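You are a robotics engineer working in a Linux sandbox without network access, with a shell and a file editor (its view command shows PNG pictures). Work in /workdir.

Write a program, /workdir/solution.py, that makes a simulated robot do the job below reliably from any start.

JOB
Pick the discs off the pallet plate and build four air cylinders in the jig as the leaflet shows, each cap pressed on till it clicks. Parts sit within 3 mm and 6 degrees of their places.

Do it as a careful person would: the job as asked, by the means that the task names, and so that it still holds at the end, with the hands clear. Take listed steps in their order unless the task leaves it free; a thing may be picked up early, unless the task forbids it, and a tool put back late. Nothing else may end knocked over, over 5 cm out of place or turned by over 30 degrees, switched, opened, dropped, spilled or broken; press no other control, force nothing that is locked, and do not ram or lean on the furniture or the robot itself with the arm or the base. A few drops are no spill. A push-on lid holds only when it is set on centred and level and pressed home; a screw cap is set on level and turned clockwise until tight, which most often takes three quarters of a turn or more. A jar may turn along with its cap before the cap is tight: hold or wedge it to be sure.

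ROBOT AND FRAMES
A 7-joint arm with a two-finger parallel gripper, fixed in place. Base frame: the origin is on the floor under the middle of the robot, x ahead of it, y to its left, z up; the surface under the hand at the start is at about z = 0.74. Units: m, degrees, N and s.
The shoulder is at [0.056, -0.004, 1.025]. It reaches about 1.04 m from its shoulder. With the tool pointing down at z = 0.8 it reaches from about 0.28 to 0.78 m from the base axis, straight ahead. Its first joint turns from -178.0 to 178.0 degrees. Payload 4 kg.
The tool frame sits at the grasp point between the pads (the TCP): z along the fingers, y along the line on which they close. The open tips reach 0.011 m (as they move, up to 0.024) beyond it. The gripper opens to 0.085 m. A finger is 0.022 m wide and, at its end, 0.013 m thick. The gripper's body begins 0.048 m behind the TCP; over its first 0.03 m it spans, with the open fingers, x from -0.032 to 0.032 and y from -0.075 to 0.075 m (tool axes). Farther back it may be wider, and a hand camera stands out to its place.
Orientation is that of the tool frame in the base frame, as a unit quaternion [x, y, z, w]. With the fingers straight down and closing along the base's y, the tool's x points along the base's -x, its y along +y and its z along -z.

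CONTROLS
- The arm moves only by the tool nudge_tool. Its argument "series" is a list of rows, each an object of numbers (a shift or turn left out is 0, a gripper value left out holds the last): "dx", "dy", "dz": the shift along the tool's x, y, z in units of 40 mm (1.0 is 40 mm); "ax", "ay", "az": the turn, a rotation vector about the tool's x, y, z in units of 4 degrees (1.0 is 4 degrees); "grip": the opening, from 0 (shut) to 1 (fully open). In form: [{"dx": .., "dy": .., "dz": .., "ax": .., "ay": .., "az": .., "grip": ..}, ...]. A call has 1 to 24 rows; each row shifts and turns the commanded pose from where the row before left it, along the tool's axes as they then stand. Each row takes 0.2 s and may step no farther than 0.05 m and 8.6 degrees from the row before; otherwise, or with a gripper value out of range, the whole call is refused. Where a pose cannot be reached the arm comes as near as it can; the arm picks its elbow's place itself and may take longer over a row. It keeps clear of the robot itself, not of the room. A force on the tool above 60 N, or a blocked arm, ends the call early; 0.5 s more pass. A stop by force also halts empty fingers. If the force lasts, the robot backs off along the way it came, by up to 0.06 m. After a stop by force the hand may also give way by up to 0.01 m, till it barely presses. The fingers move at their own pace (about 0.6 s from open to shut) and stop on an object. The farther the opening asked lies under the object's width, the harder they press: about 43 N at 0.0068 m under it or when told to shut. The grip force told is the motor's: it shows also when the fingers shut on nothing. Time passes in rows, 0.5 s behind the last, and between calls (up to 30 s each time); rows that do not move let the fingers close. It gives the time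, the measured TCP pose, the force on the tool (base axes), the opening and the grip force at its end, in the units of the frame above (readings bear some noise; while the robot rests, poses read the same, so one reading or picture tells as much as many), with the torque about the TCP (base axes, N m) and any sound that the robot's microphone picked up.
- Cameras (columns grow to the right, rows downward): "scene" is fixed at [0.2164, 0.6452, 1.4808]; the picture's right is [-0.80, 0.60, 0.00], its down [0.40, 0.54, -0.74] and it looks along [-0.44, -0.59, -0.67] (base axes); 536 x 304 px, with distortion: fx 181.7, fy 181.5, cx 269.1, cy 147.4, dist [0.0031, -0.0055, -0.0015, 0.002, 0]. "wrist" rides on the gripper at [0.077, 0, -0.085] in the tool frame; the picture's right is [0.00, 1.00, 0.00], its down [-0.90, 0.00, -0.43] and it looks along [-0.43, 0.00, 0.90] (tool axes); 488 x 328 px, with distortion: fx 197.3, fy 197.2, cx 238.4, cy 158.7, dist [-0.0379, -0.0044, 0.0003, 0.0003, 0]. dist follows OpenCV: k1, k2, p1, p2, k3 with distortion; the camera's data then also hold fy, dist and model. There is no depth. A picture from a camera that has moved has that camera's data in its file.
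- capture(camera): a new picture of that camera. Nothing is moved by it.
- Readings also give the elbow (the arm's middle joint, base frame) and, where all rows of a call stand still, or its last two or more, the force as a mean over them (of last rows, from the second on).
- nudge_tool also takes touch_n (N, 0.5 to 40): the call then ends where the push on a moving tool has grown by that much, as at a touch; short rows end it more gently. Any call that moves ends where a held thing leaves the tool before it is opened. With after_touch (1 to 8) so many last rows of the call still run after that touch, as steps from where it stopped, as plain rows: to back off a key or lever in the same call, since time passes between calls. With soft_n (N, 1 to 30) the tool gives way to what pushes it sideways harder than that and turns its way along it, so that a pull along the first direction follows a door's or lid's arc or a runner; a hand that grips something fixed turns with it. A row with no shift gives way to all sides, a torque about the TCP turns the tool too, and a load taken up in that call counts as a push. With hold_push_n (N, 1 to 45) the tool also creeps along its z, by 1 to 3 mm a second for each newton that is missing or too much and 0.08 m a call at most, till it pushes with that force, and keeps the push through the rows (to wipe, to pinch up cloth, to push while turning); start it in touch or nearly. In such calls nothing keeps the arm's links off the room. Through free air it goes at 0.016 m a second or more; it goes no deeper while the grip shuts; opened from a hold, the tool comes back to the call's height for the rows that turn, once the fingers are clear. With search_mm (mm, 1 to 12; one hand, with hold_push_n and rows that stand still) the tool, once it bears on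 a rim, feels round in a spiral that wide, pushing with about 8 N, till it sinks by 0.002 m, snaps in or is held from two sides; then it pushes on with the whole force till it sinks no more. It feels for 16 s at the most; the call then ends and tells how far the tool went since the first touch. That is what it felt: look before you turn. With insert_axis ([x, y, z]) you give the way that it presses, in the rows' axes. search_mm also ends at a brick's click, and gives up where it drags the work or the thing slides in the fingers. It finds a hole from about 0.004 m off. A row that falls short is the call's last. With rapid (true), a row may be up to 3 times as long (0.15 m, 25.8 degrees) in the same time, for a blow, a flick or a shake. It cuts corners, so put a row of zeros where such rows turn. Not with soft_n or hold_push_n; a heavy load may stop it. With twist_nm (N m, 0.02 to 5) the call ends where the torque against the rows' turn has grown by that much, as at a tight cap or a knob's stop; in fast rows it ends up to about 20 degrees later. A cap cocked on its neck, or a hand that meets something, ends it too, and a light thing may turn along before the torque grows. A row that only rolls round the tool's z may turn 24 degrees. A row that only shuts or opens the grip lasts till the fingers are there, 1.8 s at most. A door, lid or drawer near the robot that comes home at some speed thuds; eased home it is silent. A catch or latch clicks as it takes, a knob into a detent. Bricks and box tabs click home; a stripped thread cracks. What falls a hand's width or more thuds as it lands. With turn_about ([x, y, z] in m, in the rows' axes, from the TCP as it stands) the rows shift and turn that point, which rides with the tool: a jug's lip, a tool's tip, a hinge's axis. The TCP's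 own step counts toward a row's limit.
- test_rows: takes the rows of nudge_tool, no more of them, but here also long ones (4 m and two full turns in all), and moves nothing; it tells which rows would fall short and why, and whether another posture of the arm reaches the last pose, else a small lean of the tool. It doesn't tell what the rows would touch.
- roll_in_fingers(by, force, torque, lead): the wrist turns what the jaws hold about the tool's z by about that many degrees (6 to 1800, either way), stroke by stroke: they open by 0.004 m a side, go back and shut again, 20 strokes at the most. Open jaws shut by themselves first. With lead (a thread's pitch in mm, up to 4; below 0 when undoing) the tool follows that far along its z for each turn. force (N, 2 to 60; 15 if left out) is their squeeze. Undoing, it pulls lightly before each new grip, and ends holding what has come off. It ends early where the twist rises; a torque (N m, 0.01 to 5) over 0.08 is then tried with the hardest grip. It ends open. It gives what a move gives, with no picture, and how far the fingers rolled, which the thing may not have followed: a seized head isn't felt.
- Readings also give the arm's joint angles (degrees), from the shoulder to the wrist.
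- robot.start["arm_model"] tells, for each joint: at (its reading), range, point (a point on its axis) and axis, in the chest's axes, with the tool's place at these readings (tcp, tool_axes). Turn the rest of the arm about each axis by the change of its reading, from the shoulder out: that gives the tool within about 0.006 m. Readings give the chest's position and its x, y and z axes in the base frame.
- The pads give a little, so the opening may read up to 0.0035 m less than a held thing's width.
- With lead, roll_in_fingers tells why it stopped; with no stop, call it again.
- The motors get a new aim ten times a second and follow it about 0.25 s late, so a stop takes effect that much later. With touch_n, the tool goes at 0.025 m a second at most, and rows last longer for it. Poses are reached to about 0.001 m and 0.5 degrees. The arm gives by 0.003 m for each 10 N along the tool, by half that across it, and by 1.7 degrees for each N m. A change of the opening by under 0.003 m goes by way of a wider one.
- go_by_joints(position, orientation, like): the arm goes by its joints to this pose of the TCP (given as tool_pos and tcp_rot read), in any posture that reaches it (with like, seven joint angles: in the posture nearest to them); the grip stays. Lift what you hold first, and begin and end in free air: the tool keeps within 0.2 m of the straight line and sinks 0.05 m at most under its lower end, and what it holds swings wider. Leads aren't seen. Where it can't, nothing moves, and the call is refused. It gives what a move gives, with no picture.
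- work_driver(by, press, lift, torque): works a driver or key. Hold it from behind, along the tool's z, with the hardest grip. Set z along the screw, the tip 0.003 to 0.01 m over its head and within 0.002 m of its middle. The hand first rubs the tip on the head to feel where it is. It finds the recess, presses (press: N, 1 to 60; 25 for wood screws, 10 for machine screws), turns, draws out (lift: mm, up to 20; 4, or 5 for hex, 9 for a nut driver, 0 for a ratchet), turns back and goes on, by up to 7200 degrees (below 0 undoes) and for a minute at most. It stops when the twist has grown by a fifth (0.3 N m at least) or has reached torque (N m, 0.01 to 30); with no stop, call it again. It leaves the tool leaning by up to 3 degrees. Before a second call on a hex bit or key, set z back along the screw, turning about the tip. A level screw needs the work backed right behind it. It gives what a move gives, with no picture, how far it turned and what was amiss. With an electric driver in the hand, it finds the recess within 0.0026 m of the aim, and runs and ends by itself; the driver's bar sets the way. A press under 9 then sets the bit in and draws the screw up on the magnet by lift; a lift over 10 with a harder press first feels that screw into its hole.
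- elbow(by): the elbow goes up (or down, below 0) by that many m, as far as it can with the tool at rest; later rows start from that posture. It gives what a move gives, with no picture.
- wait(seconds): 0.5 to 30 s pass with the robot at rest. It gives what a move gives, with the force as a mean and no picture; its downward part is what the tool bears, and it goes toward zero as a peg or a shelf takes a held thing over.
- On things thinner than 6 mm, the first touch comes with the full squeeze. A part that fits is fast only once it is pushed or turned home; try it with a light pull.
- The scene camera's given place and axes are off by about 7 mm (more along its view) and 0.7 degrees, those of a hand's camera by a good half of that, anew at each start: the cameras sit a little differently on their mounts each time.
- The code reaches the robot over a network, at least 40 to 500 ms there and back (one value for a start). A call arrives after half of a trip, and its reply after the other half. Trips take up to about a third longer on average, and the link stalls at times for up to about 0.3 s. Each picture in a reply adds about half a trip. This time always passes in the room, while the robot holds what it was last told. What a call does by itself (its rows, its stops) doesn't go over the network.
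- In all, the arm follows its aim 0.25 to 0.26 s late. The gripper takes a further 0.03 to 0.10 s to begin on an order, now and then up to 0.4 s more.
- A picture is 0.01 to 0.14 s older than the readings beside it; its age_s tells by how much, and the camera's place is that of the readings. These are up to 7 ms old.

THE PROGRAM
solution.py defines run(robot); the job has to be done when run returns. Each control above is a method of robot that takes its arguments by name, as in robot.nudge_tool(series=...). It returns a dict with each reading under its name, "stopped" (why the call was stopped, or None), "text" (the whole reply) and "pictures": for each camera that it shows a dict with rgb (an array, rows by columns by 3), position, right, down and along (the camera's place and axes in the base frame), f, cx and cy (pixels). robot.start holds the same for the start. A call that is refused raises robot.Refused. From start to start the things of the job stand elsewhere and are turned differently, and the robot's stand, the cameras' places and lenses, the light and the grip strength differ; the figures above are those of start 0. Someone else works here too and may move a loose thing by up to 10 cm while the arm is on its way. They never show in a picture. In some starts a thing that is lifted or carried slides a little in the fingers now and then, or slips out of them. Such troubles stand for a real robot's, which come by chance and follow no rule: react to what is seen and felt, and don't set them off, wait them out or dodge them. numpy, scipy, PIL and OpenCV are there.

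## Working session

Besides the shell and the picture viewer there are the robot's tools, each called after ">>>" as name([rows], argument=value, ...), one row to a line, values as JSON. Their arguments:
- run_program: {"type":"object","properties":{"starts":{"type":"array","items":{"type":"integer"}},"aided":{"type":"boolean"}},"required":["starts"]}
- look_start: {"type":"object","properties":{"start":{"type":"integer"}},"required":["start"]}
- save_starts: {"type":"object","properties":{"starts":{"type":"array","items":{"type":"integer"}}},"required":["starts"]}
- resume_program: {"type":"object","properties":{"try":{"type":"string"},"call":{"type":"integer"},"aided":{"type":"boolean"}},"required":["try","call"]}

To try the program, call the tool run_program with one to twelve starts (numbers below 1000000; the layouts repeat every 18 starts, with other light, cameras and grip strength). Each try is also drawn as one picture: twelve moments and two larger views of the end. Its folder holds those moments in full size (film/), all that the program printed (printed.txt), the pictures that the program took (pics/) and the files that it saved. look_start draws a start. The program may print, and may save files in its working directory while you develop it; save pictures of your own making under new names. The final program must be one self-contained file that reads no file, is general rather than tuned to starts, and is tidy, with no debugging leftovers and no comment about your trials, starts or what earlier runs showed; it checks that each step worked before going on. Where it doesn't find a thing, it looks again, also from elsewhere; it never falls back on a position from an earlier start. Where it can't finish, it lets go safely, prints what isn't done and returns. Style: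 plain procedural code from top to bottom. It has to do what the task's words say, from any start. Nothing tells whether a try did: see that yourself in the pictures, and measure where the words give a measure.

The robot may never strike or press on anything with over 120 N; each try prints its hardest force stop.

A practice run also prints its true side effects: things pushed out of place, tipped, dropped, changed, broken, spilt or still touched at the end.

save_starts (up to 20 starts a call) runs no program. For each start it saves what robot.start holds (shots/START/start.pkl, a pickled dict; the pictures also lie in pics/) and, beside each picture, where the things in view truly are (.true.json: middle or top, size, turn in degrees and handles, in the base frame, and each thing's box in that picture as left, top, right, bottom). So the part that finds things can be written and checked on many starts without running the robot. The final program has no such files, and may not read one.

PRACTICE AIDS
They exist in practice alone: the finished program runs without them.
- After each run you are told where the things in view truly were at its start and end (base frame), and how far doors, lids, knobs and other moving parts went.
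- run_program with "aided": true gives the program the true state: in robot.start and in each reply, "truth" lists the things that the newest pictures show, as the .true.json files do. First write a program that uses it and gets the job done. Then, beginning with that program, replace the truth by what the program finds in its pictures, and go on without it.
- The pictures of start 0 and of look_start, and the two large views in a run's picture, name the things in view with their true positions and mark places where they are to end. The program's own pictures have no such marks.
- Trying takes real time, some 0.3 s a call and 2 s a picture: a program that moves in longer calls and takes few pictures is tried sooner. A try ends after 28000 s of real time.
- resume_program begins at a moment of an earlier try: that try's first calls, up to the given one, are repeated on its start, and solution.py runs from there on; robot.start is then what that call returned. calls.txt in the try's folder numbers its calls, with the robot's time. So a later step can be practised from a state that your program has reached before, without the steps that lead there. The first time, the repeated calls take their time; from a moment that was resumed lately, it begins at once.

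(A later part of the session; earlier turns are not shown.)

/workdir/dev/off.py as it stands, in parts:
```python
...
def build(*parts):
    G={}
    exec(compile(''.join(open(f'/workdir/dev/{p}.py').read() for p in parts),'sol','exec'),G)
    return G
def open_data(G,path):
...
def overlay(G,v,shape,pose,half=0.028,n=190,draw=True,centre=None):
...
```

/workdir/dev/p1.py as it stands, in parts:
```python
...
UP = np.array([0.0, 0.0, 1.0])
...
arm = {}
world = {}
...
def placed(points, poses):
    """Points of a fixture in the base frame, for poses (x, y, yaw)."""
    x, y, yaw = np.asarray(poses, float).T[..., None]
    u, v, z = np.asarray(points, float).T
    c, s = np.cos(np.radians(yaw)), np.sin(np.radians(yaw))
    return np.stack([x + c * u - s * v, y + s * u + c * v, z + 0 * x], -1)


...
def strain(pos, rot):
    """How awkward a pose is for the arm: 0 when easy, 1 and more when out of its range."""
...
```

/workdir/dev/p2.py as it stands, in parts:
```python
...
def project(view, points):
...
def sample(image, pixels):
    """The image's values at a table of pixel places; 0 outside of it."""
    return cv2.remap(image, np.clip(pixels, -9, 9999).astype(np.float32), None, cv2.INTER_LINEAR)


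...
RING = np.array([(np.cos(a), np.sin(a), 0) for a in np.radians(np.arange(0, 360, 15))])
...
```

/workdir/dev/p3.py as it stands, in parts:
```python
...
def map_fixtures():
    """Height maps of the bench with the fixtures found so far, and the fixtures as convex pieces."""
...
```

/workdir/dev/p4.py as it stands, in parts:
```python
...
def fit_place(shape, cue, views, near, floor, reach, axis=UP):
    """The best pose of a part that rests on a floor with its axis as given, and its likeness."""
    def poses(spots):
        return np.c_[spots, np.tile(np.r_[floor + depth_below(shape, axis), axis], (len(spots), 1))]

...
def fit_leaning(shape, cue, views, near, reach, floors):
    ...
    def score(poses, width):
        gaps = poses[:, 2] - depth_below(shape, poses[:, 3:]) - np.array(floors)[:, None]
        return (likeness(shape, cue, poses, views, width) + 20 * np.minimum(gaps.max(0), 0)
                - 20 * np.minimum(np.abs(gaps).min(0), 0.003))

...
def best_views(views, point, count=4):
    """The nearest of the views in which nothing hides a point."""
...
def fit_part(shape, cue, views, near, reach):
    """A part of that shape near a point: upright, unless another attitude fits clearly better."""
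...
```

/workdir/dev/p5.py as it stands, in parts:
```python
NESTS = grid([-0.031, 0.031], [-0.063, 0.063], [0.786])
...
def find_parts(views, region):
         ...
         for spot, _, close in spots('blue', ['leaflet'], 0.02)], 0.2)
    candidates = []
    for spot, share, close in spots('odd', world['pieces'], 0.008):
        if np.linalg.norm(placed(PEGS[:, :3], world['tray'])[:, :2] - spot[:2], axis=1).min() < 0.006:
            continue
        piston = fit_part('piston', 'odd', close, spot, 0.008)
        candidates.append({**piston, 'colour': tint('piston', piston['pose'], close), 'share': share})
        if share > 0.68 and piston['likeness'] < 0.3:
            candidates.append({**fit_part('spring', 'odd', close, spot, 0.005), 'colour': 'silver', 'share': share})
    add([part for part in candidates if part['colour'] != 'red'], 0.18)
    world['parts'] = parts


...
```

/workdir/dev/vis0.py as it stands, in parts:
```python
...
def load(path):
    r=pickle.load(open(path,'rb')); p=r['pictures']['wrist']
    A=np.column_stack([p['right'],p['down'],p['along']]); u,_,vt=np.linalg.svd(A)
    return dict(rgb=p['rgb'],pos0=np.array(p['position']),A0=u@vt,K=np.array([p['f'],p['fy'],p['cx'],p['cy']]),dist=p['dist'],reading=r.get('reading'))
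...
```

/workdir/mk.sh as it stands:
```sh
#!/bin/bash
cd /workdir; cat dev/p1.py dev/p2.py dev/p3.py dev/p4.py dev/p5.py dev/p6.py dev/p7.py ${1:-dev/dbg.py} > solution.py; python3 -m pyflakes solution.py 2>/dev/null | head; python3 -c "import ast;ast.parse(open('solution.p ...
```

```bash
cd /workdir && python3 - <<'E'
p=open('dev/p5.py').read()
p=p.replace("""            candidates.append({**fit_part('spring', 'odd', close, spot, 0.005), 'colour': 'silver', 'share': share})""","""            spring = fit_part('spring', 'odd', close, spot, 0.005)
            candidates.append({**spring, 'colour': 'silver', 'share': share, 'likeness': spring['likeness'] + min(share - 0.78, 0)})""")
open('dev/p5.py','w').write(p)
p=open('dev/p4.py').read()
p=p.replace("""                - 20 * np.minimum(np.abs(gaps).min(0), 0.003))""","""                - 20 * np.minimum(np.abs(gaps).min(0), 0.003) - 0.03 * (poses[:, 5] < -0.5))""")
open('dev/p4.py','w').write(p)
E
./mk.sh
```

```text
(no output)
```

>>> run_program(starts=[18,19], aided=true)

```text
start 18: the program ran to its end; ended at 3038 s after 1667 calls; force stops 0; side effects: none; picture: runs/016_start18/film.png
truly, at the start (base frame, m): cylinder disc middle [0.509, 0.283, 0.798], turned -90.0 degrees; rod piston middle [0.38, -0.377, 0.755], turned -113.0 degrees; return spring middle [0.76, -0.244, 0.745], turned -114.0 degrees; cylinder disc middle [0.571, 0.157, 0.797], turned -90.0 degrees; rod piston middle [0.509, -0.367, 0.763], turned -151.0 degrees; return spring middle [0.692, -0.348, 0.745], turned 98.0 degrees; cylinder disc middle [0.571, 0.283, 0.798], turned -90.0 degrees; rod piston middle [0.527, -0.302, 0.763], turned -59.0 degrees; return spring middle [0.603, -0.15, 0.745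], turned 177.0 degrees; cylinder disc middle [0.509, 0.157, 0.798], turned -90.0 degrees; rod piston middle [0.465, -0.28, 0.763], turned 112.0 degrees; return spring middle [0.541, -0.437, 0.745], turned -75.0 degrees; cylinder cap middle [0.583, -0.305, 0.752], turned -87.0 degrees; cylinder cap middle [0.404, -0.23, 0.744], turned 95.0 degrees; cylinder cap middle [0.651, -0.447, 0.744], turned 175.0 degrees; cylinder cap middle [0.661, -0.215, 0.75], turned -103.0 degrees
truly, at the end (base frame, m): cylinder disc middle [0.463, 0.007, 0.768], turned -84.0 degrees; rod piston middle [0.463, 0.007, 0.776], turned -61.0 degrees; return spring middle [0.76, -0.244, 0.745], turned -114.0 degrees; cylinder disc middle [0.462, -0.069, 0.767], turned -91.0 degrees; rod piston middle [0.516, -0.337, 0.763], turned -152.0 degrees; return spring middle [0.461, -0.48, 0.745], turned 91.0 degrees; cylinder disc middle [0.537, 0.025, 0.774], turned -124.0 degrees; rod piston middle [0.462, -0.069, 0.776], turned -53.0 degrees; cylinder disc middle [0.381, 0.119, 0.752], turned -79.0 degrees; rod piston middle [0.465, -0.28, 0.763], turned 112.0 degrees; cylinder cap middle [0.462, -0.069, 0.781], turned -95.0 degrees; cylinder cap middle [0.463, 0.007, 0.781], turned 132.0 degrees; cylinder cap middle [0.4, -0.44, 0.744], turned -177.0 degrees; cylinder cap middle [0.661, -0.215, 0.75], turned -103.0 degrees; pallet plate middle [0.54, 0.22, 0.767], turned 0.0 degrees; leaflet middle [0.751, 0.109, 0.873], turned -93.0 degrees
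cylinder 1, disc: the disc did not go in
cylinder 3, disc: stopped in row 1: the held thing left the tool; the commanded pose is now the measured one
cylinder 3, disc: the arm fell short of its aim
not done: cylinder 3, disc
cylinder 4, disc: the arm fell short of its aim
cylinder 4, disc: the arm fell short of its aim
cylinder 4, disc: the arm fell short of its aim
not done: cylinder 4, disc
cylinder 2, piston: the fingers did not close on the part

start 19: the program ran to its end; ended at 1305 s after 774 calls; force stops 0; side effects: none; picture: runs/016_start19/film.png
truly, at the start (base frame, m): cylinder disc middle [0.609, 0.333, 0.798], turned -90.0 degrees; rod piston middle [0.497, -0.211, 0.755], turned 3.0 degrees; return spring middle [0.687, -0.238, 0.753], turned -42.0 degrees; cylinder disc middle [0.671, 0.207, 0.797], turned -90.0 degrees; rod piston middle [0.611, -0.32, 0.763], turned -141.0 degrees; return spring middle [0.58, -0.219, 0.753], turned -148.0 degrees; cylinder disc middle [0.671, 0.333, 0.798], turned -90.0 degrees; rod piston middle [0.641, -0.199, 0.763], turned 173.0 degrees; return spring middle [0.453, -0.021, 0.745], turned 167.0 degrees; cylinder disc middle [0.609, 0.207, 0.798], turned -90.0 degrees; rod piston middle [0.468, -0.076, 0.755], turned 91.0 degrees; return spring middle [0.679, -0.095, 0.745], turned 98.0 degrees; cylinder cap middle [0.773, -0.041, 0.744], turned -32.0 degrees; cylinder cap middle [0.765, -0.293, 0.749], turned -33.0 degrees; cylinder cap middle [0.519, -0.33, 0.744], turned -168.0 degrees; cylinder cap middle [0.688, -0.137, 0.752], turned 114.0 degrees
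truly, at the end (base frame, m): cylinder disc middle [0.638, -0.019, 0.768], turned -137.0 degrees; rod piston middle [0.562, 0.057, 0.776], turned 3.0 degrees; return spring middle [0.687, -0.238, 0.753], turned -42.0 degrees; cylinder disc middle [0.562, -0.019, 0.767], turned -90.0 degrees; rod piston middle [0.562, -0.02, 0.776], turned -103.0 degrees; cylinder disc middle [0.638, 0.057, 0.768], turned -141.0 degrees; rod piston middle [0.638, 0.056, 0.776], turned 169.0 degrees; cylinder disc middle [0.562, 0.057, 0.768], turned -85.0 degrees; rod piston middle [0.639, -0.019, 0.776], turned 106.0 degrees; cylinder cap middle [0.773, -0.041, 0.744], turned -32.0 degrees; cylinder cap middle [0.539, -0.42, 0.744], turned -1.0 degrees; cylinder cap middle [0.519, -0.33, 0.744], turned -168.0 degrees; cylinder cap middle [0.688, -0.137, 0.752], turned 114.0 degrees
cylinder 4, spring: the arm fell short of its aim
cylinder 4, spring: the arm fell short of its aim
cylinder 4, spring: the arm fell short of its aim
cylinder 4, spring: the arm fell short of its aim
CRASH ^^^^^^^^^^^^^^^^^^^^^^^^^^^^^^^^^^^^^^^^^^^^^^^^^^^^^^^^^^^
  File "solution.py", line 1277, in move
    return _move(robot, pos, rot, step, touch)
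  File "solution.py", line 134, in move
    raise Trouble(stopped or 'the arm fell short of its aim')
<run_path>.Trouble: the arm fell short of its aim
```

```bash
cd /workdir; cut -c1-260 runs/016_start18/log.txt | head -70
```

```text
  25 calibrate True [3.2, 2.6, 0.2, -3.0, 0.1, -2.4] [499.9, -30.6] 0.31 [31.    0.11]
  58 find 17views 16s: red disc [9, 187, 59] T0 L0.63 | black short disc [71, 186, 57] T0 L0.57 | red disc [10, 314, 59] T0 L0.56 | silver disc [71, 314, 59] T0 L0.36 | blue cap [-96, -200, 4] T0 L0.53 | blue cap [83, -275, 12] T0 L0.52 | blue cap [151, -417, 
  69 find 3views 0s: red disc [9, 187, 59] T0 L0.51
  69 grasp red disc [9, 187, 59] T0 L0.51 err[0.1, -0.2, 0.5] T0 -> cost 0.1 direct 1 bite 11.0 open 54 yaw -52 lean 0 roll 0 (2.6s)
  74 picked width 39.5 in hand [0.3, 0.0, 19.5] joints [27.0, 36.0, 12.0, 98.0, -10.0, 47.0, -63.0]
  74 fit disc 1
  81     hover: held true-believed (tool) [-0.5, -0.4, 9.6] T 0 arm err [0.3, 0.2] true-target [0.4, 0.8]
  82     stop: touch [462.0, 7.5, 797.9] [-0.2, -0.2, 1.1] 39.3
  83     search: time_s: 159.5 | tool_pos: [0.4612, 0.0089, 0.7978] | tcp_rot: [0.883, -0.47, 0.003, 0.002] | ft_force: [2.2, -6.4, 8.0] | mean force: [-0.29, 0.06, 7.79] | torque: [-0.1, 0.02, 0.0] | grip_width: 0.0393 | grip_force: 36.9 | joint angles: [9.8,
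  85     hover: held true-believed (tool) [-0.7, 0.2, 9.3] T 0 arm err [0.1, 0.0] true-target [-0.4, 0.4]
  86     stop: touch [461.3, 8.8, 797.9] [-0.1, -0.5, 1.3] 39.3
  87     search: time_s: 179.1 | tool_pos: [0.4592, 0.0078, 0.7983] | tcp_rot: [0.899, -0.437, 0.02, -0.009] | ft_force: [10.7, -3.6, 8.4] | mean force: [0.82, -0.13, 7.51] | torque: [-0.12, -0.25, 0.11] | grip_width: 0.0393 | grip_force: 37.2 | joint angles: 
  89     hover: held true-believed (tool) [-0.1, -0.5, 9.9] T 2 arm err [0.0, 0.1] true-target [0.8, 0.4]
  90     stop: touch [459.4, 7.9, 798.4] [0.3, -1.0, 0.5] 39.3
  91     search: time_s: 198.7 | tool_pos: [0.4597, 0.0067, 0.7982] | tcp_rot: [0.914, -0.406, 0.019, -0.018] | ft_force: [1.9, -3.5, 8.9] | mean force: [0.54, -0.12, 7.6] | torque: [-0.24, 0.04, 0.01] | grip_width: 0.0393 | grip_force: 36.7 | joint angles: [5
  93     hover: held true-believed (tool) [-0.8, -0.1, 9.7] T 3 arm err [0.1, 0.3] true-target [0.2, 1.2]
  94     stop: touch [459.2, 7.3, 798.3] [2.8, -0.5, -0.4] 39.3
  95     search: time_s: 218.3 | tool_pos: [0.4595, 0.0078, 0.7982] | tcp_rot: [0.925, -0.378, 0.011, -0.026] | ft_force: [-0.2, -1.6, 7.7] | mean force: [0.85, -0.67, 7.62] | torque: [-0.11, 0.15, 0.03] | grip_width: 0.0393 | grip_force: 38.0 | joint angles: 
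  95 TROUBLE <run_path>.Trouble: the disc did not go in [459.5, 7.8, 798.2] 39.3 [3.0, 33.0, 6.0, 117.0, -11.0, 29.0, -33.0]
 100     hover: held true-believed (tool) [0.1, 0.2, 10.1] T 1 arm err [0.0, -1.0] true-target [-0.1, -1.1]
 101     stop: touch [380.7, 119.0, 781.7] [0.5, -0.1, -0.5] 39.3
 103 set down red disc [-119, 150, 12] T0 L0.51
 113 find 3views 0s: red disc [10, 313, 59] T0 L0.49
 113 grasp red disc [10, 313, 59] T0 L0.49 err[0.6, -0.2, 0.5] T0 -> cost 0.2 direct 1 bite 11.0 open 54 yaw -7 lean 0 roll 0 (2.2s)
 118 picked width 39.5 in hand [0.3, 0.0, 20.9] joints [33.0, 42.0, 2.0, 86.0, -1.0, 53.0, -38.0]
 118 fit disc 1
 124     hover: held true-believed (tool) [-0.5, 0.1, -0.8] T 0 arm err [-0.2, -0.1] true-target [-0.7, -0.2]
 125     stop: touch [461.7, 7.4, 789.2] [0.6, 0.1, 1.5] 39.5
 127 FITTED red disc [-38, 38, 28] T0 L0.49
 137 find 3views 0s: black short disc [71, 187, 57] T0 L0.43
 137 grasp black short disc [71, 187, 57] T0 L0.43 err[-0.1, -0.6, 0.0] T0 -> cost 0.1 direct 1 bite 11.0 open 54 yaw 75 lean 0 roll 0 (2.1s)
 144 picked width 39.6 in hand [0.3, 0.0, 20.3] joints [6.0, 44.0, -18.0, 84.0, 16.0, 54.0, 46.0]
 144 fit short disc 2
 150     hover: held true-believed (tool) [0.4, 0.2, -0.4] T 1 arm err [-0.3, -0.6] true-target [-0.0, -0.2]
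 151     stop: touch [461.8, -69.2, 787.6] [-0.9, -0.1, 1.0] 39.6
 153 FITTED black short disc [-38, -38, 27] T0 L0.43
 164 find 3views 0s: silver disc [71, 314, 59] T0 L0.27
 164 grasp silver disc [71, 314, 59] T0 L0.27 err[-0.5, 0.6, 0.5] T0 -> cost 0.0 direct 1 bite 11.0 open 54 yaw 142 lean 0 roll 0 (2.0s)
 169 picked width 39.6 in hand [0.6, -0.0, 21.3] joints [13.0, 52.0, -33.0, 71.0, 29.0, 64.0, 95.0]
 169 fit disc 3
 172     stop: stopped in row 1: the held thing left the tool; the commanded pose is now the measured one [536.7, 5.9, 834.3] [-1.0, -0.9, -1.4] 33.2
 172 TROUBLE <run_path>.Trouble: stopped in row 1: the held thing left the tool; the commanded pose is now the measured one [536.7, 5.9, 834.3] 33.2 [-16.0, 40.0, -25.0, 97.0, 22.0, 48.0, 86.0]
 184 find 3views 1s: 
 184 SEARCH BENCH
 231 find 15views 17s: blue cap [-96, -200, 4] T0 L0.52 | blue cap [151, -417, 4] T0 L0.51 | blue cap [83, -275, 12] T0 L0.48 | blue cap [161, -185, 9] T22 L0.44 | black piston [-120, -347, 16] T0 L0.50/0.89 | black piston [-35, -250, 24] T0 L0.45/0.72 | silve
 231 SEARCH BENCH
 277 find 15views 17s: black piston [413, 540, 21] T36 L0.19/0.73 | silver disc [71, 189, 59] T0 L0.15 | blue cap [-96, -200, 4] T0 L0.53 | blue cap [151, -417, 4] T0 L0.51 | blue cap [83, -275, 12] T0 L0.50 | blue cap [161, -184, 9] T21 L0.45 | black piston [
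 287 find 3views 0s: 
 296 find 3views 3s: black piston [71, 83, 16] T0 L0.21/0.49
 296 SEARCH BENCH
 342 find 15views 19s: black piston [413, 540, 21] T36 L0.19/0.73 | silver piston [-182, -542, 16] T85 L0.22/0.36 | blue cap [-96, -200, 4] T0 L0.53 | blue cap [150, -417, 4] T0 L0.50 | blue cap [83, -275, 12] T0 L0.49 | blue cap [163, -184, 12] T156 L0.40 | b
 342 SEARCH BENCH
 388 find 15views 20s: black piston [413, 540, 21] T36 L0.19/0.73 | silver piston [-182, -542, 16] T85 L0.22/0.36 | silver disc [77, 183, 59] T0 L0.19 | blue cap [-96, -200, 4] T0 L0.51 | blue cap [151, -416, 4] T0 L0.50 | blue cap [83, -275, 12] T0 L0.47 | bl
 399 find 3views 0s: 
 408 find 3views 1s: 
 408 SEARCH BENCH
 453 find 15views 19s: black piston [413, 540, 21] T36 L0.19/0.73 | silver piston [-182, -542, 16] T85 L0.22/0.36 | blue cap [-96, -200, 4] T0 L0.52 | blue cap [151, -417, 4] T0 L0.48 | blue cap [83, -275, 12] T0 L0.46 | blue cap [162, -185, 9] T23 L0.44 | bla
 453 SEARCH BENCH
 500 find 15views 19s: black piston [413, 540, 21] T36 L0.19/0.73 | silver piston [-182, -542, 16] T85 L0.22/0.36 | black piston [420, 343, 14] T129 L0.23/0.50 | silver disc [80, 183, 59] T0 L0.23 | blue cap [-96, -200, 4] T0 L0.52 | blue cap [151, -417, 4] T0
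 511 find 3views 0s: 
 520 find 3views 1s: silver piston [63, 73, 21] T29 L0.23/0.54
 520 SEARCH BENCH
 569 find 15views 15s: black piston [413, 540, 21] T36 L0.19/0.73 | silver piston [-182, -542, 16] T85 L0.22/0.36 | black piston [420, 343, 14] T129 L0.23/0.50 | black piston [414, 419, 16] T147 L0.18/0.38 | silver disc [77, 185, 59] T0 L0.19 | blue cap [-95, 
 580 find 3views 0s: 
 589 find 3views 1s: black piston [73, 81, 16] T0 L0.19/0.47
 589 SEARCH BENCH
 635 find 15views 16s: black piston [413, 540, 21] T36 L0.19/0.73 | silver piston [-182, -542, 16] T85 L0.22/0.36 | black piston [420, 343, 14] T129 L0.23/0.50 | black piston [414, 419, 16] T147 L0.18/0.38 | blue cap [151, -417, 4] T0 L0.52 | blue cap [-96, -2
 635 SEARCH BENCH
 640 TROUBLE <run_path>.Trouble: the arm fell short of its aim [479.8, -49.3, 1049.4] 85.1 [-4.0, 16.0, 4.0, 87.0, -1.0, 77.0, -82.0]
 642 SEARCH BENCH
```

```bash
cd /workdir && tail -n +71 runs/016_start18/log.txt | grep -v -E "find|SEARCH" | cut -c1-210 | awk '!/TROUBLE.*short/ || n++<2'
```

```text
 853 TROUBLE <run_path>.Trouble: the arm fell short of its aim [479.8, -49.4, 1049.8] 85.1 [-7.0, 16.0, -0.0, 87.0, 0.0, 77.0, -83.0]
1047 TROUBLE <run_path>.Trouble: the arm fell short of its aim [480.1, -50.5, 1050.4] 85.1 [-6.0, 16.0, 1.0, 87.0, -0.0, 77.0, -83.0]
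1350 check L0.51 err[-0.2, -0.6, 0.5] T0 | L0.55 err[-0.1, -0.8, 0.0] T0
1360 grasp black piston [-120, -346, 16] T0 L0.35/0.66 err[0.0, -0.0, 0.5] T0 -> cost 0.0 direct 1 bite 8.0 open 24 yaw -157 lean 0 roll 0 (3.5s)
1366 picked width 9.5 in hand [0.6, 0.0, 31.1] joints [-19.0, 50.0, 52.0, 96.0, -46.0, 57.0, -70.0]
1366 fit piston 1
1372     hover: held true-believed (tool) [0.9, -0.1, 0.3] T 0 arm err [0.4, 0.4] true-target [0.2, -0.6]
1373     stop: touch [462.5, 7.4, 807.3] [0.0, -0.1, 1.6] 9.5
1375 FITTED black piston [-37, 38, 36] T0 L0.35/0.66
1385 grasp silver piston [10, -336, 24] T0 L0.38/0.64 err[0.4, 0.5, 0.5] T0 -> cost 0.0 direct 1 bite 8.0 open 24 yaw 75 lean 0 roll 0 (2.9s)
1391 TROUBLE <run_path>.Trouble: the fingers did not close on the part [509.2, -366.5, 795.6] 23.8 [-41.0, 51.0, -3.0, 75.0, 3.0, 54.0, 112.0]
1442 grasp silver piston [27, -271, 24] T0 L0.31/0.35 err[-0.1, 0.4, 0.5] T0 -> cost 0.2 direct 1 bite 8.0 open 24 yaw 67 lean 0 roll 0 (2.9s)
1448 picked width 10.0 in hand [0.1, -0.0, 31.4] joints [-28.0, 47.0, 8.0, 81.0, -8.0, 54.0, 106.0]
1448 fit piston 2
1454     hover: held true-believed (tool) [0.0, 0.1, -0.0] T 0 arm err [-0.1, -0.1] true-target [0.1, -0.2]
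1455     stop: touch [462.1, -69.2, 807.9] [-0.2, 0.3, 0.5] 10.0
1457 FITTED silver piston [-38, -39, 36] T0 L0.31/0.35
1467 check L0.50 err[1.2, -1.2, 0.5] T0 | L0.53 err[0.3, -0.1, 0.0] T0
1479 grasp silver spring [192, -318, 6] T0 L0.37/0.81 err[0.1, -0.2, 0.5] T0 -> cost 4.3 direct 0 bite 6.6 open 29 yaw 7 lean 20 roll 0 (1.3s)
1486 picked width 15.5 in hand [-2.3, 0.0, 23.5] joints [-28.0, 60.0, 15.0, 61.0, -35.0, 50.0, 63.0]
1492     hover: held true-believed (tool) [0.4, 0.2, -0.6] T 2 arm err [0.8, 0.2] true-target [1.0, -0.1]
1493     stop: touch [455.8, -479.7, 768.0] [-0.8, -0.5, -0.1] 15.5
1495 set down silver spring [-39, -449, 5] T0 L0.37/0.81
1509 grasp silver spring [103, -120, 6] T0 L0.40/0.82 err[-0.5, -0.5, 0.5] T0 -> cost 0.0 direct 1 bite 7.5 open 29 yaw 90 lean 0 roll 0 (2.1s)
1515 picked width 15.2 in hand [-0.1, 0.0, 22.1] joints [-13.0, 50.0, 5.0, 80.0, -4.0, 51.0, 109.0]
1515 fit spring 1
1521     hover: held true-believed (tool) [0.2, 0.2, 0.2] T 0 arm err [-0.4, 1.0] true-target [-0.2, 1.2]
1522     stop: touch [463.1, 5.9, 805.2] [-0.2, -0.6, 0.3] 15.2
1524 FITTED silver spring [-37, 36, 32] T0 L0.40/0.82
1534 grasp silver spring [41, -407, 6] T0 L0.39/0.82 err[-0.6, -0.7, 0.5] T0 -> cost 0.3 direct 1 bite 7.5 open 29 yaw -157 lean 0 roll 0 (1.6s)
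1540 picked width 14.9 in hand [-0.6, -0.0, 22.6] joints [-23.0, 67.0, 52.0, 56.0, -49.0, 75.0, -91.0]
1540 fit spring 2
1546     hover: held true-believed (tool) [-0.1, 0.4, -0.5] T 0 arm err [-0.8, -0.2] true-target [-1.1, 0.0]
1547     stop: touch [461.6, -70.7, 802.7] [0.4, 0.4, -0.2] 14.9
1549 FITTED silver spring [-38, -40, 32] T0 L0.39/0.82
1559 check L0.52 err[0.5, -0.8, 0.5] T0 | L0.52 err[-0.0, -0.1, 0.0] T0
1569 grasp blue cap [-96, -200, 4] T0 L0.44 err[0.0, -0.2, 0.0] T0 -> cost 0.0 direct 1 bite 6.5 open 54 yaw -142 lean 0 roll 0 (3.1s)
1574 picked width 39.2 in hand [-0.3, -0.0, 20.8] joints [0.0, 46.0, 52.0, 114.0, -51.0, 47.0, -60.0]
1574 fit cap 1
1580     hover: held true-believed (tool) [0.2, 0.4, -0.9] T 3 arm err [1.0, 0.8] true-target [0.5, 0.7]
1581     stop: touch [462.5, 6.5, 802.9] [-0.5, -0.8, 0.2] 39.2
1583 FITTED blue cap [-37, 37, 41] T0 L0.44
1587     ['heard: snap']
1587     stop: touch [463.1, 6.2, 809.9] [-0.3, 0.3, -0.4] 17.5
1590 PRESSED True
1603 grasp blue cap [151, -417, 4] T0 L0.44 err[-0.4, -0.5, 0.0] T0 -> cost 6.1 direct 0 bite 5.0 open 54 yaw -22 lean 20 roll 0 (1.2s)
1610 picked width 39.8 in hand [-5.9, 0.0, 21.5] joints [-34.0, 60.0, 14.0, 60.0, -26.0, 43.0, 33.0]
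1616     hover: held true-believed (tool) [0.3, -0.3, -0.2] T 2 arm err [-0.2, -1.2] true-target [0.1, -0.9]
1617     stop: touch [398.7, -440.1, 766.5] [0.6, 0.5, 0.0] 39.8
1619 set down blue cap [-100, -410, 4] T0 L0.44
1632 grasp blue cap [83, -275, 12] T0 L0.45 err[-0.1, -0.2, 0.0] T0 -> cost 0.2 direct 1 bite 6.5 open 54 yaw 7 lean 0 roll 0 (2.8s)
1639 picked width 39.4 in hand [-0.1, -0.0, 20.3] joints [-26.0, 54.0, 10.0, 69.0, -10.0, 58.0, 44.0]
1639 fit cap 2
1645     hover: held true-believed (tool) [-0.3, -0.3, -0.4] T 0 arm err [0.3, -0.2] true-target [0.0, 0.1]
1646     stop: touch [462.3, -68.7, 800.5] [0.9, 0.7, 0.9] 39.4
1648 FITTED blue cap [-38, -38, 38] T0 L0.45
1652     stop: touch [461.6, -69.2, 808.0] [0.2, -0.2, 0.2] 16.5
1653     ['heard: snap']
1655 PRESSED True
1665 check L0.19 err[-0.8, 1.3, 0.5] T0 | L0.22 err[-0.8, -0.4, 0.0] T0
1667 END cpu 683 time 3038.1
```

```bash
cd /workdir && grep -v -E "find|picked|  fit|FITTED" runs/016_start19/log.txt | cut -c1-190 | grep -v -E "^ *[0-9]+ fit" | head -75; grep -m1 "search:" runs/016_start18/log.txt | cut -c280-900
```

```text
  25 calibrate True [-2.1, 1.7, 2.1, 0.8, -0.0, -0.4] [599.7, 19.9] 0.36 [29.   0.1]
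  69 grasp red disc [10, 187, 59] T0 L0.53 err[0.2, -0.3, 0.5] T0 -> cost 0.1 direct 1 bite 11.0 open 54 yaw -52 lean 0 roll 0 (2.4s)
  81     hover: held true-believed (tool) [-0.4, 0.2, 0.5] T 0 arm err [-0.1, 0.2] true-target [-0.4, 0.3]
  82     stop: touch [561.0, 57.2, 788.6] [-0.2, 0.2, 0.4] 39.5
  94 grasp black short disc [71, 187, 57] T0 L0.45 err[-0.3, -0.6, 0.0] T0 -> cost 0.4 direct 1 bite 11.0 open 54 yaw 75 lean 0 roll 0 (1.9s)
 107     hover: held true-believed (tool) [0.8, 0.1, -0.4] T 0 arm err [-0.3, 0.5] true-target [0.1, 1.3]
 108     stop: touch [563.3, -17.9, 789.2] [-0.6, -0.3, 0.6] 39.4
 122 grasp silver disc [71, 312, 59] T0 L0.30 err[-0.3, -0.7, 0.5] T0 -> cost 2.1 direct 1 bite 7.0 open 54 yaw 172 lean 0 roll 0 (1.5s)
 133     hover: held true-believed (tool) [-0.4, -0.3, 0.3] T 0 arm err [-1.4, 1.3] true-target [-1.5, 0.8]
 134     stop: touch [636.4, 60.1, 790.7] [0.0, -0.4, -0.6] 39.4
 146 grasp red disc [9, 313, 59] T0 L0.54 err[-0.1, -0.3, 0.5] T0 -> cost 0.3 direct 1 bite 11.0 open 54 yaw 150 lean 0 roll 0 (1.8s)
 157     hover: held true-believed (tool) [-0.3, 0.3, 0.2] T 0 arm err [0.7, 0.0] true-target [1.1, -0.2]
 158     stop: touch [637.6, -18.4, 789.7] [-0.8, 0.7, 0.2] 39.5
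 170 check L0.50 err[0.4, -0.6, 0.5] T0 | L0.51 err[-0.6, -0.5, 0.0] T0 | L0.23 err[-0.7, -1.0, -0.5] T2 | L0.54 err[-0.4, 0.3, 0.5] T0
 170 SEARCH BENCH
 227 grasp black piston [-103, -231, 16] T0 L0.39/0.72 err[-0.2, 0.0, 0.5] T0 -> cost 0.0 direct 1 bite 8.0 open 24 yaw -75 lean 0 roll 0 (2.0s)
 239     hover: held true-believed (tool) [-0.1, -0.8, -0.5] T 1 arm err [0.8, -1.9] true-target [1.6, -1.5]
 240     stop: touch [561.5, 57.2, 807.6] [-0.6, -0.2, 0.6] 9.6
 272 grasp silver piston [12, -339, 24] T0 L0.26/0.41 err[0.2, 0.4, 0.5] T0 -> cost 0.1 direct 1 bite 8.0 open 24 yaw -142 lean 0 roll 0 (1.6s)
 284     hover: held true-believed (tool) [-0.4, 0.3, 0.1] T 0 arm err [0.8, -2.0] true-target [0.7, -1.5]
 285     stop: touch [561.5, -19.7, 809.5] [0.2, 1.0, 0.1] 10.0
 297 grasp silver piston [42, -219, 24] T0 L0.29/0.32 err[0.4, 0.3, 0.6] T0 -> cost 0.1 direct 1 bite 8.0 open 24 yaw 93 lean 0 roll 0 (1.7s)
 309     hover: held true-believed (tool) [-0.5, -0.5, -0.5] T 1 arm err [1.1, -1.5] true-target [0.6, -2.0]
 310     stop: touch [638.0, 55.1, 807.4] [-0.4, 0.4, -0.5] 9.5
 322 grasp black piston [-132, -96, 16] T0 L0.34/0.63 err[-0.2, -0.2, 0.5] T0 -> cost 0.1 direct 1 bite 8.0 open 24 yaw -119 lean 0 roll 0 (2.1s)
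 335     hover: held true-believed (tool) [-0.2, 0.5, -0.0] T 0 arm err [1.9, -0.5] true-target [1.5, -0.2]
 336     stop: touch [638.4, -20.0, 807.6] [0.1, -0.3, 0.3] 9.9
 348 check L0.52 err[0.6, -0.4, 0.5] T0 | L0.44 err[-0.3, -0.6, 0.0] T0 | L0.26 err[0.1, -0.7, 0.5] T0 | L0.58 err[0.2, 0.1, 0.5] T0
 358 grasp silver spring [-19, -239, 14] T0 L0.34/0.77 err[0.3, 0.2, 0.5] T0 -> cost 0.1 direct 1 bite 7.5 open 29 yaw -135 lean 0 roll 0 (1.9s)
 370     hover: held true-believed (tool) [0.1, 0.1, -0.1] T 0 arm err [0.6, -0.6] true-target [0.4, -0.7]
 371     stop: touch [563.3, 56.2, 805.2] [0.4, 0.5, -0.2] 14.9
 385 grasp silver spring [80, -115, 6] T0 L0.41/0.79 err[0.2, 0.2, 0.5] T0 -> cost 0.0 direct 1 bite 7.5 open 29 yaw 105 lean 0 roll 0 (1.7s)
 398     hover: held true-believed (tool) [-0.6, 0.4, -1.0] T 1 arm err [-0.2, 2.0] true-target [0.4, 1.6]
 399     stop: touch [562.8, -21.5, 802.6] [0.6, 0.4, 0.3] 14.7
 413 grasp silver spring [-147, -41, 6] T0 L0.40/0.82 err[0.1, -0.3, 0.5] T0 -> cost 0.0 direct 1 bite 7.5 open 29 yaw -112 lean 0 roll 0 (2.4s)
 425     hover: held true-believed (tool) [0.2, 0.2, -1.0] T 1 arm err [0.2, -0.3] true-target [-0.1, -0.4]
 426     stop: touch [638.6, 55.9, 805.2] [-0.7, 0.6, 0.2] 14.8
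 443 grasp blue cap [166, -313, 9] T19 L0.45 err[0.6, -0.2, -0.3] T20 -> cost 6.0 direct 0 bite 7.3 open 54 yaw -1 lean 30 roll 0 (0.7s)
 455     hover: held true-believed (tool) [-0.3, -0.1, -0.3] T 3 arm err [-1.6, -0.9] true-target [-1.9, -1.0]
 456     stop: touch [531.7, -424.5, 763.4] [-0.2, 0.8, 0.5] 39.5
 458 set down blue cap [-60, -440, 4] T0 L0.45
 468 SEARCH BENCH
 515 SEARCH BENCH
 520 TROUBLE <run_path>.Trouble: the arm fell short of its aim [479.9, -50.3, 1050.2] 52.4 [-7.0, 16.0, 1.0, 87.0, -0.0, 77.0, -82.0]
 522 SEARCH BENCH
 568 SEARCH BENCH
 613 SEARCH BENCH
 658 SEARCH BENCH
 663 TROUBLE <run_path>.Trouble: the arm fell short of its aim [479.8, -49.9, 1050.5] 52.4 [-6.0, 16.0, 2.0, 86.0, -1.0, 78.0, -82.0]
 665 SEARCH BENCH
 710 SEARCH BENCH
 766 TROUBLE <run_path>.Trouble: the arm fell short of its aim [682.3, -235.9, 814.9] 85.0 [-44.0, 82.0, -90.0, 61.0, -91.0, -90.0, 175.0]
 770 TROUBLE <run_path>.Trouble: the arm fell short of its aim [676.1, -239.2, 830.3] 85.0 [-47.0, 84.0, -99.0, 64.0, -86.0, -93.0, 175.0]
 774 Traceback (most recent call last):
  File "solution.py", line 1184, in add_part
    part = take(robot, shape, colour, failures)
  File "solution.py", line 1065, in take
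    part = inspect(robot, part)
  File "solution.py", line 1033, in inspect
    search_near(robot, centre, 0.16, 0.06)
    ~~~~~~~~~~~^^^^^^^^^^^^^^^^^^^^^^^^^^^
  File "solution.py", line 880, in search_near
               ~~~~~~~~~~^^^^^^^^^^^^^^^^^^^^^^^^^^^
  File "solution.py", line 819, in look_round
    views.append(look(robot, target, distance, views))
                 ~~~~^^^^^^^^^^^^^^^^^^^^^^^^^^^^^^^^
  File "solution.py", line 530, in look
    travel(robot, pos[best], rot[best])
    ~~~~~~^^^^^^^^^^^^^^^^^^^^^^^^^^^^^
  File "solution.py", line 487, in travel
    move(robot, pos, rot)
    ~~~~^^^^^^^^^^^^^^^^^
  File "solution.py", line 1277, in move
    return _move(robot, pos, rot, step, touch)
  File "solution.py", line 134, in move
 -11.5, 32.4, -46.4] | elbow: [0.2943, 0.0346, 1.3745] | joints allow a turn about the tool's z of: [180.0, -300.0] | the tool went since the first touch: [-0.0007, 0.0012, 0.0001] | chest position: [-0.0002, -0.0, 1.025] | chest axes: [[1.0, 0.0, 0.0001], [0.0, 1.0, 0.0001], [-0.0001, -0.0001, 1.0]]
```

```bash
cd /workdir && cat > dev/t21.py <<'E'
exec(open('/workdir/dev/off.py').read())
G=build('p1','p2','p3'); globals().update(G)
D=pickle.load(open(sys.argv[1]+'/dump.pkl','rb')); C=D['calls']
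for i in range(int(sys.argv[2]),int(sys.argv[3])):
    n,k,r=C[i]
    if n in('wait','capture') or (n=='nudge_tool' and 'grip' in k['series'][0]): continue
    R=Rotation.from_quat(r['tcp_rot']).as_matrix(); P=np.array(r['tool_pos'])
    print(i,n[:5],len(k.get('series',[])),P.round(3),'yaw %d lean %d'%(np.degrees(np.arctan2(R[1,0],R[0,0])),np.degrees(np.arcsin(R[2,0]))),'str %.2f'%strain(P,R),np.round(r['joint angles']).astype(int))
E
python3 dev/t21.py runs/016_start19 498 521;  python3 dev/t21.py runs/016_start19 745 768; grep find runs/016_start19/log.txt | head -1 | cut -c1-1200
```

```text
500 nudge 6 [ 0.643 -0.278  0.882] yaw -74 lean 15 str 0.00 [  3  54  49  68 -31  61 -34]
503 nudge 4 [ 0.654 -0.325  0.858] yaw -59 lean 30 str 0.00 [  4  53  46  83 -30  33 -17]
506 nudge 6 [ 0.772 -0.183  0.856] yaw -30 lean 29 str 0.00 [  6  53  33  73 -30  32   0]
509 nudge 7 [ 0.767 -0.399  0.83 ] yaw 0 lean 44 str 0.12 [-48  64 -20  62 -29  24  67]
512 nudge 20 [0.793 0.396 0.856] yaw 0 lean 44 str 0.16 [  31   63  -16   55 -113  -42  101]
515 nudge 21 [ 0.615 -0.073  0.869] yaw 47 lean 12 str 0.00 [ -48   81 -103   97  -87  -90  176]
516 nudge 2 [ 0.614 -0.073  0.882] yaw 46 lean 12 str 0.00 [ -48   78 -102   97  -89  -89  175]
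517 nudge 3 [ 0.614 -0.075  0.887] yaw 46 lean 12 str 0.00 [ -47   80 -104   96  -88  -92  175]
518 nudge 5 [ 0.613 -0.075  0.893] yaw 46 lean 12 str 0.00 [ -47   79 -104   96  -89  -92  175]
519 go_by 0 [ 0.48 -0.05  1.05] yaw -89 lean 0 str 0.00 [ -7  16   1  87   0  77 -82]
520 nudge 2 [ 0.48 -0.05  1.07] yaw -89 lean 0 str 0.00 [ -6  16   1  84   0  81 -83]
746 nudge 11 [ 0.786 -0.228  0.857] yaw -15 lean 29 str 0.00 [ -7  54  23  68 -34  34  26]
749 nudge 6 [ 0.758 -0.438  0.83 ] yaw 0 lean 44 str 0.12 [-46  64  -8  56 -44  33  76]
752 nudge 22 [0.743 0.436 0.828] yaw 0 lean 44 str 0.06 [ 26  71 -46  59 -82 -58  88]
756 nudge 9 [0.703 0.099 0.829] yaw 0 lean 30 str 0.26 [-18  57 -53  94 -93 -44 105]
757 nudge 9 [ 0.664 -0.235  0.823] yaw 0 lean 14 str 0.00 [ -52   66  -64   75 -118  -59  166]
758 nudge 1 [ 0.663 -0.238  0.806] yaw 0 lean 14 str 0.00 [ -52   67  -63   75 -117  -58  166]
761 nudge 18 [ 0.681 -0.244  0.815] yaw -135 lean -15 str 0.07 [ -45   66  -47   57 -149  -64   55]
764 nudge 24 [ 0.682 -0.236  0.815] yaw 11 lean 5 str 0.00 [-44  82 -90  61 -91 -89 175]
765 nudge 9 [ 0.682 -0.236  0.815] yaw 11 lean 5 str 0.00 [-44  82 -90  61 -91 -90 175]
766 nudge 2 [ 0.682 -0.234  0.834] yaw 11 lean 5 str 0.00 [-44  81 -93  60 -90 -92 176]
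767 nudge 3 [ 0.681 -0.236  0.837] yaw 11 lean 5 str 0.00 [-44  81 -93  60 -90 -92 176]
  58 find 17views 13s: red disc [9, 187, 59] T0 L0.65 | black short disc [71, 186, 57] T0 L0.58 | red disc [10, 314, 59] T0 L0.58 | silver disc [66, 314, 59] T0 L0.28 | blue cap [88, -156, 12] T0 L0.50 | blue cap [173, -61, 4] T0 L0.49 | blue cap [166, -313, 8] T18 L0.46 | blue cap [-81, -350, 4] T0 L0.43 | silver piston [-132, -96, 16] T0 L0.49/0.86 | silver piston [-103, -232, 16] T0 L0.48/0.87 | silver spring [-19, -238, 14] T0 L0.44/0.84 | silver spring [-144, -41, 6] T0 L0.44/0.87 | silver spring [79, -115, 6] T0 L0.43/0.85 | silver piston [42, -219, 24] T0 L0.28/0.54
```

```bash
cd /workdir && awk '$1>=1385 && $1<=1442' runs/016_start18/log.txt | cut -c1-330; awk '$1>=227 && $1<=272' runs/016_start19/log.txt | cut -c1-250; cat >> dev/off.py <<'E'
def open_dump(G,run):
    D=pickle.load(open(f'/workdir/runs/{run}/dump.pkl','rb')); G['arm'].clear(); G['world'].clear(); G['arm'].update(D['arm']); G['world'].update(D['world']); G['map_fixtures']()
    return D
def load_item(G,it):
    G['world']['parts']=[dict(p) for p in it['parts']]
    return [G['make_view'](v['picture'],v['pos'],v['opening']) for v in it['views']]
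E
cat > dev/t22.py <<'E'
exec(open('/workdir/dev/off.py').read())
G=build('p1','p2','p3','p4','p5'); globals().update(G)
D=open_dump(G,'016_start19'); it=D['dump'][0]; V=load_item(G,it); I=[]
for P in ([0.497,-0.211,0.755],[0.468,-0.076,0.755],[0.611,-0.32,0.763],[0.687,-0.238,0.753]):
    P=np.array(P); W=best_views(V,P); ring=P+0.7*0.0145*RING-0.0125*UP
    print([(round(np.linalg.norm(v['pos']-P),2),np.percentile(sample(v['tone'],project(v,ring[None]))[0][:,1],[20,50]).round(2).tolist(),round(float(np.median(v['tone'][...,1][v['green']>0.9])),2)) for v in W])
    I.append(np.hstack([overlay(G,v,'piston',np.r_[P,UP],half=0.03,n=150,draw=False) for v in W])[...,::-1])
cv2.imwrite('v/x.png',np.vstack([np.hstack(I[:2]),np.hstack(I[2:])]))
E
python3 dev/t22.py
```

```text
1385 find 3views 2s: silver piston [10, -336, 24] T0 L0.38/0.64
1385 grasp silver piston [10, -336, 24] T0 L0.38/0.64 err[0.4, 0.5, 0.5] T0 -> cost 0.0 direct 1 bite 8.0 open 24 yaw 75 lean 0 roll 0 (2.9s)
1391 TROUBLE <run_path>.Trouble: the fingers did not close on the part [509.2, -366.5, 795.6] 23.8 [-41.0, 51.0, -3.0, 75.0, 3.0, 54.0, 112.0]
1403 find 3views 0s: 
1412 find 3views 1s: silver spring [-134, 156, 9] T38 L0.22/0.70 | black piston [-105, 158, 16] T0 L0.18/0.59
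1422 find 3views 1s: silver piston [16, -307, 24] T0 L0.32/0.49
1432 find 3views 8s: blue cap [82, -275, 12] T0 L0.45 | black piston [-34, -251, 24] T0 L0.43/0.80 | silver spring [40, -407, 6] T0 L0.42/0.86 | silver piston [26, -272, 24] T0 L0.35/0.72 | silver piston [15, -307, 24] T1 L0.31/0.67
1442 find 3views 2s: blue cap [82, -275, 12] T0 L0.45 | black piston [-34, -251, 24] T0 L0.43/0.80 | silver piston [16, -306, 24] T0 L0.33/0.59 | silver piston [27, -271, 24] T0 L0.31/0.35
1442 grasp silver piston [27, -271, 24] T0 L0.31/0.35 err[-0.1, 0.4, 0.5] T0 -> cost 0.2 direct 1 bite 8.0 open 24 yaw 67 lean 0 roll 0 (2.9s)
 227 find 3views 1s: black piston [-103, -231, 16] T0 L0.39/0.72
 227 grasp black piston [-103, -231, 16] T0 L0.39/0.72 err[-0.2, 0.0, 0.5] T0 -> cost 0.0 direct 1 bite 8.0 open 24 yaw -75 lean 0 roll 0 (2.0s)
 233 picked width 9.6 in hand [0.3, -0.0, 31.2] joints [-8.0, 42.0, 29.0, 98.0, -26.0, 47.0, -26.0]
 233 fit piston 1
 239     hover: held true-believed (tool) [-0.1, -0.8, -0.5] T 1 arm err [0.8, -1.9] true-target [1.6, -1.5]
 240     stop: touch [561.5, 57.2, 807.6] [-0.6, -0.2, 0.6] 9.6
 242 FITTED black piston [-38, 37, 36] T0 L0.39/0.72
 252 find 3views 0s: silver spring [-146, -42, 6] T0 L0.41/0.78 | black piston [-132, -96, 16] T0 L0.40/0.76
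 262 find 3views 2s: black piston [-132, -96, 16] T0 L0.41/0.85 | silver spring [-147, -42, 6] T0 L0.36/0.87
 272 find 3views 0s: silver piston [12, -339, 24] T0 L0.26/0.41
 272 grasp silver piston [12, -339, 24] T0 L0.26/0.41 err[0.2, 0.4, 0.5] T0 -> cost 0.1 direct 1 bite 8.0 open 24 yaw -142 lean 0 roll 0 (1.6s)
[(np.float64(0.24), [5.14, 5.36], 5.18), (np.float64(0.29), [4.41, 4.51], 5.25), (np.float64(0.31), [4.27, 4.37], 5.2), (np.float64(0.33), [4.37, 4.77], 5.02)]
[(np.float64(0.22), [4.64, 4.83], 5.14), (np.float64(0.25), [4.97, 5.34], 5.2), (np.float64(0.26), [4.66, 4.83], 5.14), (np.float64(0.27), [4.05, 4.36], 4.92)]
[(np.float64(0.2), [5.13, 5.25], 5.28), (np.float64(0.22), [5.58, 5.59], 5.23), (np.float64(0.24), [5.59, 5.59], 5.25), (np.float64(0.27), [5.0, 5.12], 5.18)]
[(np.float64(0.23), [5.18, 5.3], 5.23), (np.float64(0.24), [5.38, 5.48], 5.25), (np.float64(0.26), [5.05, 5.26], 5.02), (np.float64(0.27), [4.98, 5.3], 5.18)]
```

View /workdir/v/x.png

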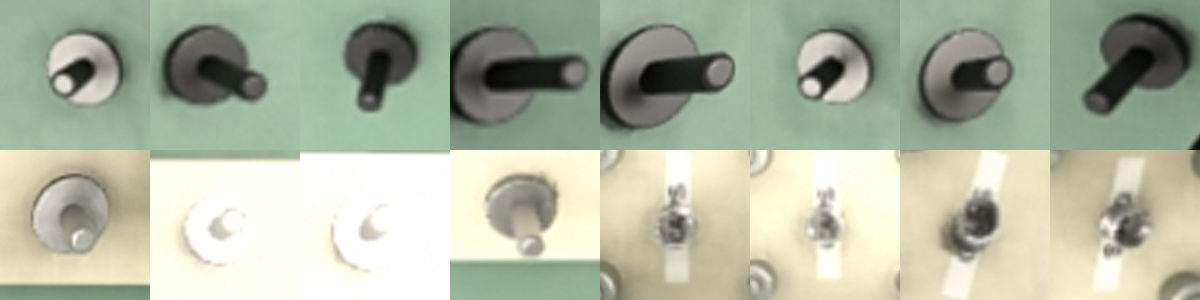

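```bash
cd /workdir && cat > dev/t23.py <<'E'
exec(open('/workdir/dev/off.py').read())
G=build('p1','p2','p3'); globals().update(G)
for run in sys.argv[1:]:
    D=pickle.load(open(run+'/dump.pkl','rb')); C=D['calls']; P=None; E=[]; shown=0
    for i,(n,k,r) in enumerate(C):
        if n in('capture','wait'): continue
        p=np.array(r['tool_pos']); R=Rotation.from_quat(r['tcp_rot']).as_matrix()
        if n=='go_by_joints': P=np.array(k['position']); Q=Rotation.from_quat(k['orientation']).as_matrix(); continue
        if r['stopped'] or 'search_mm' in k:
            if not shown and r['stopped']: print(r['stopped']); shown=1
            P,Q=p,R; E.append((i,'stop',0,np.zeros(3),0)); continue
        P0=P
        for row in k['series']:
            P=P+Q@[row.get(a,0)*0.04 for a in('dx','dy','dz')]; Q=Q@Rotation.from_rotvec([row.get(a,0)*4 for a in('ax','ay','az')],degrees=True).as_matrix()
        E.append((i,'grip' if 'grip' in k['series'][0] else 'move',np.linalg.norm(P-P0),p-P,np.degrees(Rotation.from_matrix(R@Q.T).magnitude())))
    for e in E[38:75]: print('%d %s %.0f'%(e[0],e[1][0],e[2]*1e3),(e[3]*1e3).round(1).tolist(),'%.1f'%e[4],end=' | ')
    print()
E
python3 dev/t23.py runs/016_start19
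cat > dev/t22.py <<'E'
exec(open('/workdir/dev/off.py').read())
G=build('p1','p2','p3','p4','p5'); globals().update(G)
cache=pickle.load(open('dev/cache.pkl','rb'))
def rod(V,P): return np.median([sample(v['tone'],project(v,(P+np.outer(np.linspace(-0.004,0.008,5),UP))[None]))[0][:,1] for v in V])
for p in cache:
    d=open_data(G,p); arm['mount_error']=cache[p][0]; world.update(cache[p][1]); map_fixtures(); o=[]; S=d['survey']+d['cal']
    for v in S: v['none']=v['odd']*0
    for c in d['close']:
        T=c['truth']; P=np.array(T['centre']); V=c['views']
        if 'piston' in T['name'] and T['tilt']==0: o.append('%.2f/%.2f'%(rod(V,P),rod(best_views(S,P),P)))
        if 'disc' in T['name'] and P[0]-world['jig'][0]>0.04 and P[1]-world['jig'][1]>0.25:
            for v in V: v['none']=v['odd']*0
            f=[fit_place('disc','none',W,P,0.786,0.006) for W in (V,best_views(S,P))]; o.append('zdisc'+' '.join('%.2f(%.1f)'%(b,np.linalg.norm(a[:2]-P[:2])*1e3) for a,b in f))
    print(sorted(o))
D=open_dump(G,'016_start18'); o=[]
for it in [it for it in D['dump'] if it['kind']=='find' and len(it['views'])>10][1:7]:
    V=load_item(G,it)
    for v in V: v['none']=v['odd']*0
    for nest in list(placed(NESTS,world['pallet']))+[np.array([0.537,0.025,0.762])]:
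        o.append('%.2f'%fit_place('disc','none',best_views(V,nest+0.02*UP),nest,nest[2],0.03)[1])
    o.append('|')
print(*o)
E
python3 dev/t22.py
```

```text
stopped in row 6: the force on the tool changed by as much as was asked; the commanded pose now lies on the row's line, as far along as the tool got
85 m 187 [0.6, -4.5, 1.0] 0.6 | 88 m 4 [0.3, -1.1, 0.1] 0.2 | 91 m 103 [0.5, -0.7, 0.6] 0.2 | 94 g 0 [0.2, -0.3, 0.5] 0.1 | 95 m 28 [-0.9, -1.0, 0.3] 0.2 | 96 m 45 [0.3, -0.6, 1.3] 0.2 | 97 m 45 [1.6, -1.0, 3.6] 0.3 | 98 m 27 [-0.7, 0.6, 1.1] 0.4 | 99 g 0 [-0.4, 0.5, 1.2] 0.3 | 100 m 20 [-0.7, -1.0, 1.1] 0.4 | 101 m 124 [-2.9, -0.5, 1.5] 0.4 | 102 m 124 [-2.6, -0.6, 0.1] 0.4 | 103 m 24 [-2.5, 0.9, -0.3] 0.3 | 104 m 11 [-1.5, -0.0, 0.4] 0.4 | 107 s 0 [0.0, 0.0, 0.0] 0.0 | 108 g 0 [0.9, 0.6, 0.1] 0.5 | 109 m 30 [0.3, 0.1, 1.4] 0.5 | 110 g 0 [0.3, 0.1, 1.4] 0.5 | 111 m 344 [1.7, -0.5, 3.0] 0.5 | 114 m 48 [1.9, 0.1, 1.5] 0.3 | 117 m 11 [1.8, 0.4, 0.3] 0.4 | 118 m 25 [2.2, 1.1, 1.5] 0.1 | 119 m 68 [2.6, 0.5, 1.4] 0.4 | 122 g 0 [2.4, 0.6, 1.1] 0.4 | 123 m 14 [2.2, 1.2, 0.4] 0.3 | 124 m 28 [2.7, -0.7, 0.8] 0.3 | 125 g 0 [2.6, -0.4, 1.6] 0.3 | 126 m 20 [1.1, 1.3, 0.0] 0.3 | 127 m 137 [1.4, -0.4, -0.6] 0.4 | 128 m 137 [-0.3, 0.6, -2.0] 0.5 | 129 m 24 [-1.4, 1.4, -2.9] 0.4 | 130 m 10 [-1.1, 2.1, -2.7] 0.4 | 133 s 0 [0.0, 0.0, 0.0] 0.0 | 134 g 0 [0.2, 0.1, 0.1] 0.5 | 135 m 30 [0.3, -0.5, 0.1] 0.5 | 136 g 0 [-0.0, 0.0, 0.2] 0.5 | 137 m 269 [4.0, 2.0, -0.7] 0.4 | 
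['3.52/3.78', '3.82/3.84', '5.03/5.16', 'zdisc0.25(0.4) 0.29(0.4)']
['3.48/3.72', '3.59/3.62', '4.78/4.99', '5.02/5.22', 'zdisc0.29(0.5) 0.23(0.8)']
['3.62/3.72', '3.64/3.70', '4.58/4.86']
['3.60/3.63', '4.53/3.57', '4.80/5.07', '4.89/5.03', 'zdisc0.21(0.6) 0.29(0.5)']
['3.30/3.56', '3.75/3.54', '4.70/4.96', '4.70/4.96', 'zdisc0.27(0.8) 0.36(1.2)']
['3.30/3.46', '3.37/3.52', '4.79/4.91', 'zdisc0.21(1.1) 0.36(0.4)']
['3.62/3.91', '3.80/3.85', '4.69/5.01', '4.94/4.93', 'zdisc0.24(0.1) 0.38(0.9)']
['3.42/3.38', '3.58/3.61', '4.60/4.78', '4.62/4.89', 'zdisc0.29(0.4) 0.24(1.9)']
['3.47/3.51', '4.79/4.79', '4.97/5.13', '5.36/3.94', 'zdisc0.29(0.2) 0.30(1.5)']
0.09 -0.01 0.04 0.07 0.25 | 0.06 0.01 0.13 0.09 0.23 | 0.20 -0.01 0.09 0.03 0.26 | 0.15 0.01 0.15 0.05 0.22 | 0.06 0.16 0.05 0.09 0.21 | 0.06 0.09 0.18 0.02 0.26 |
```

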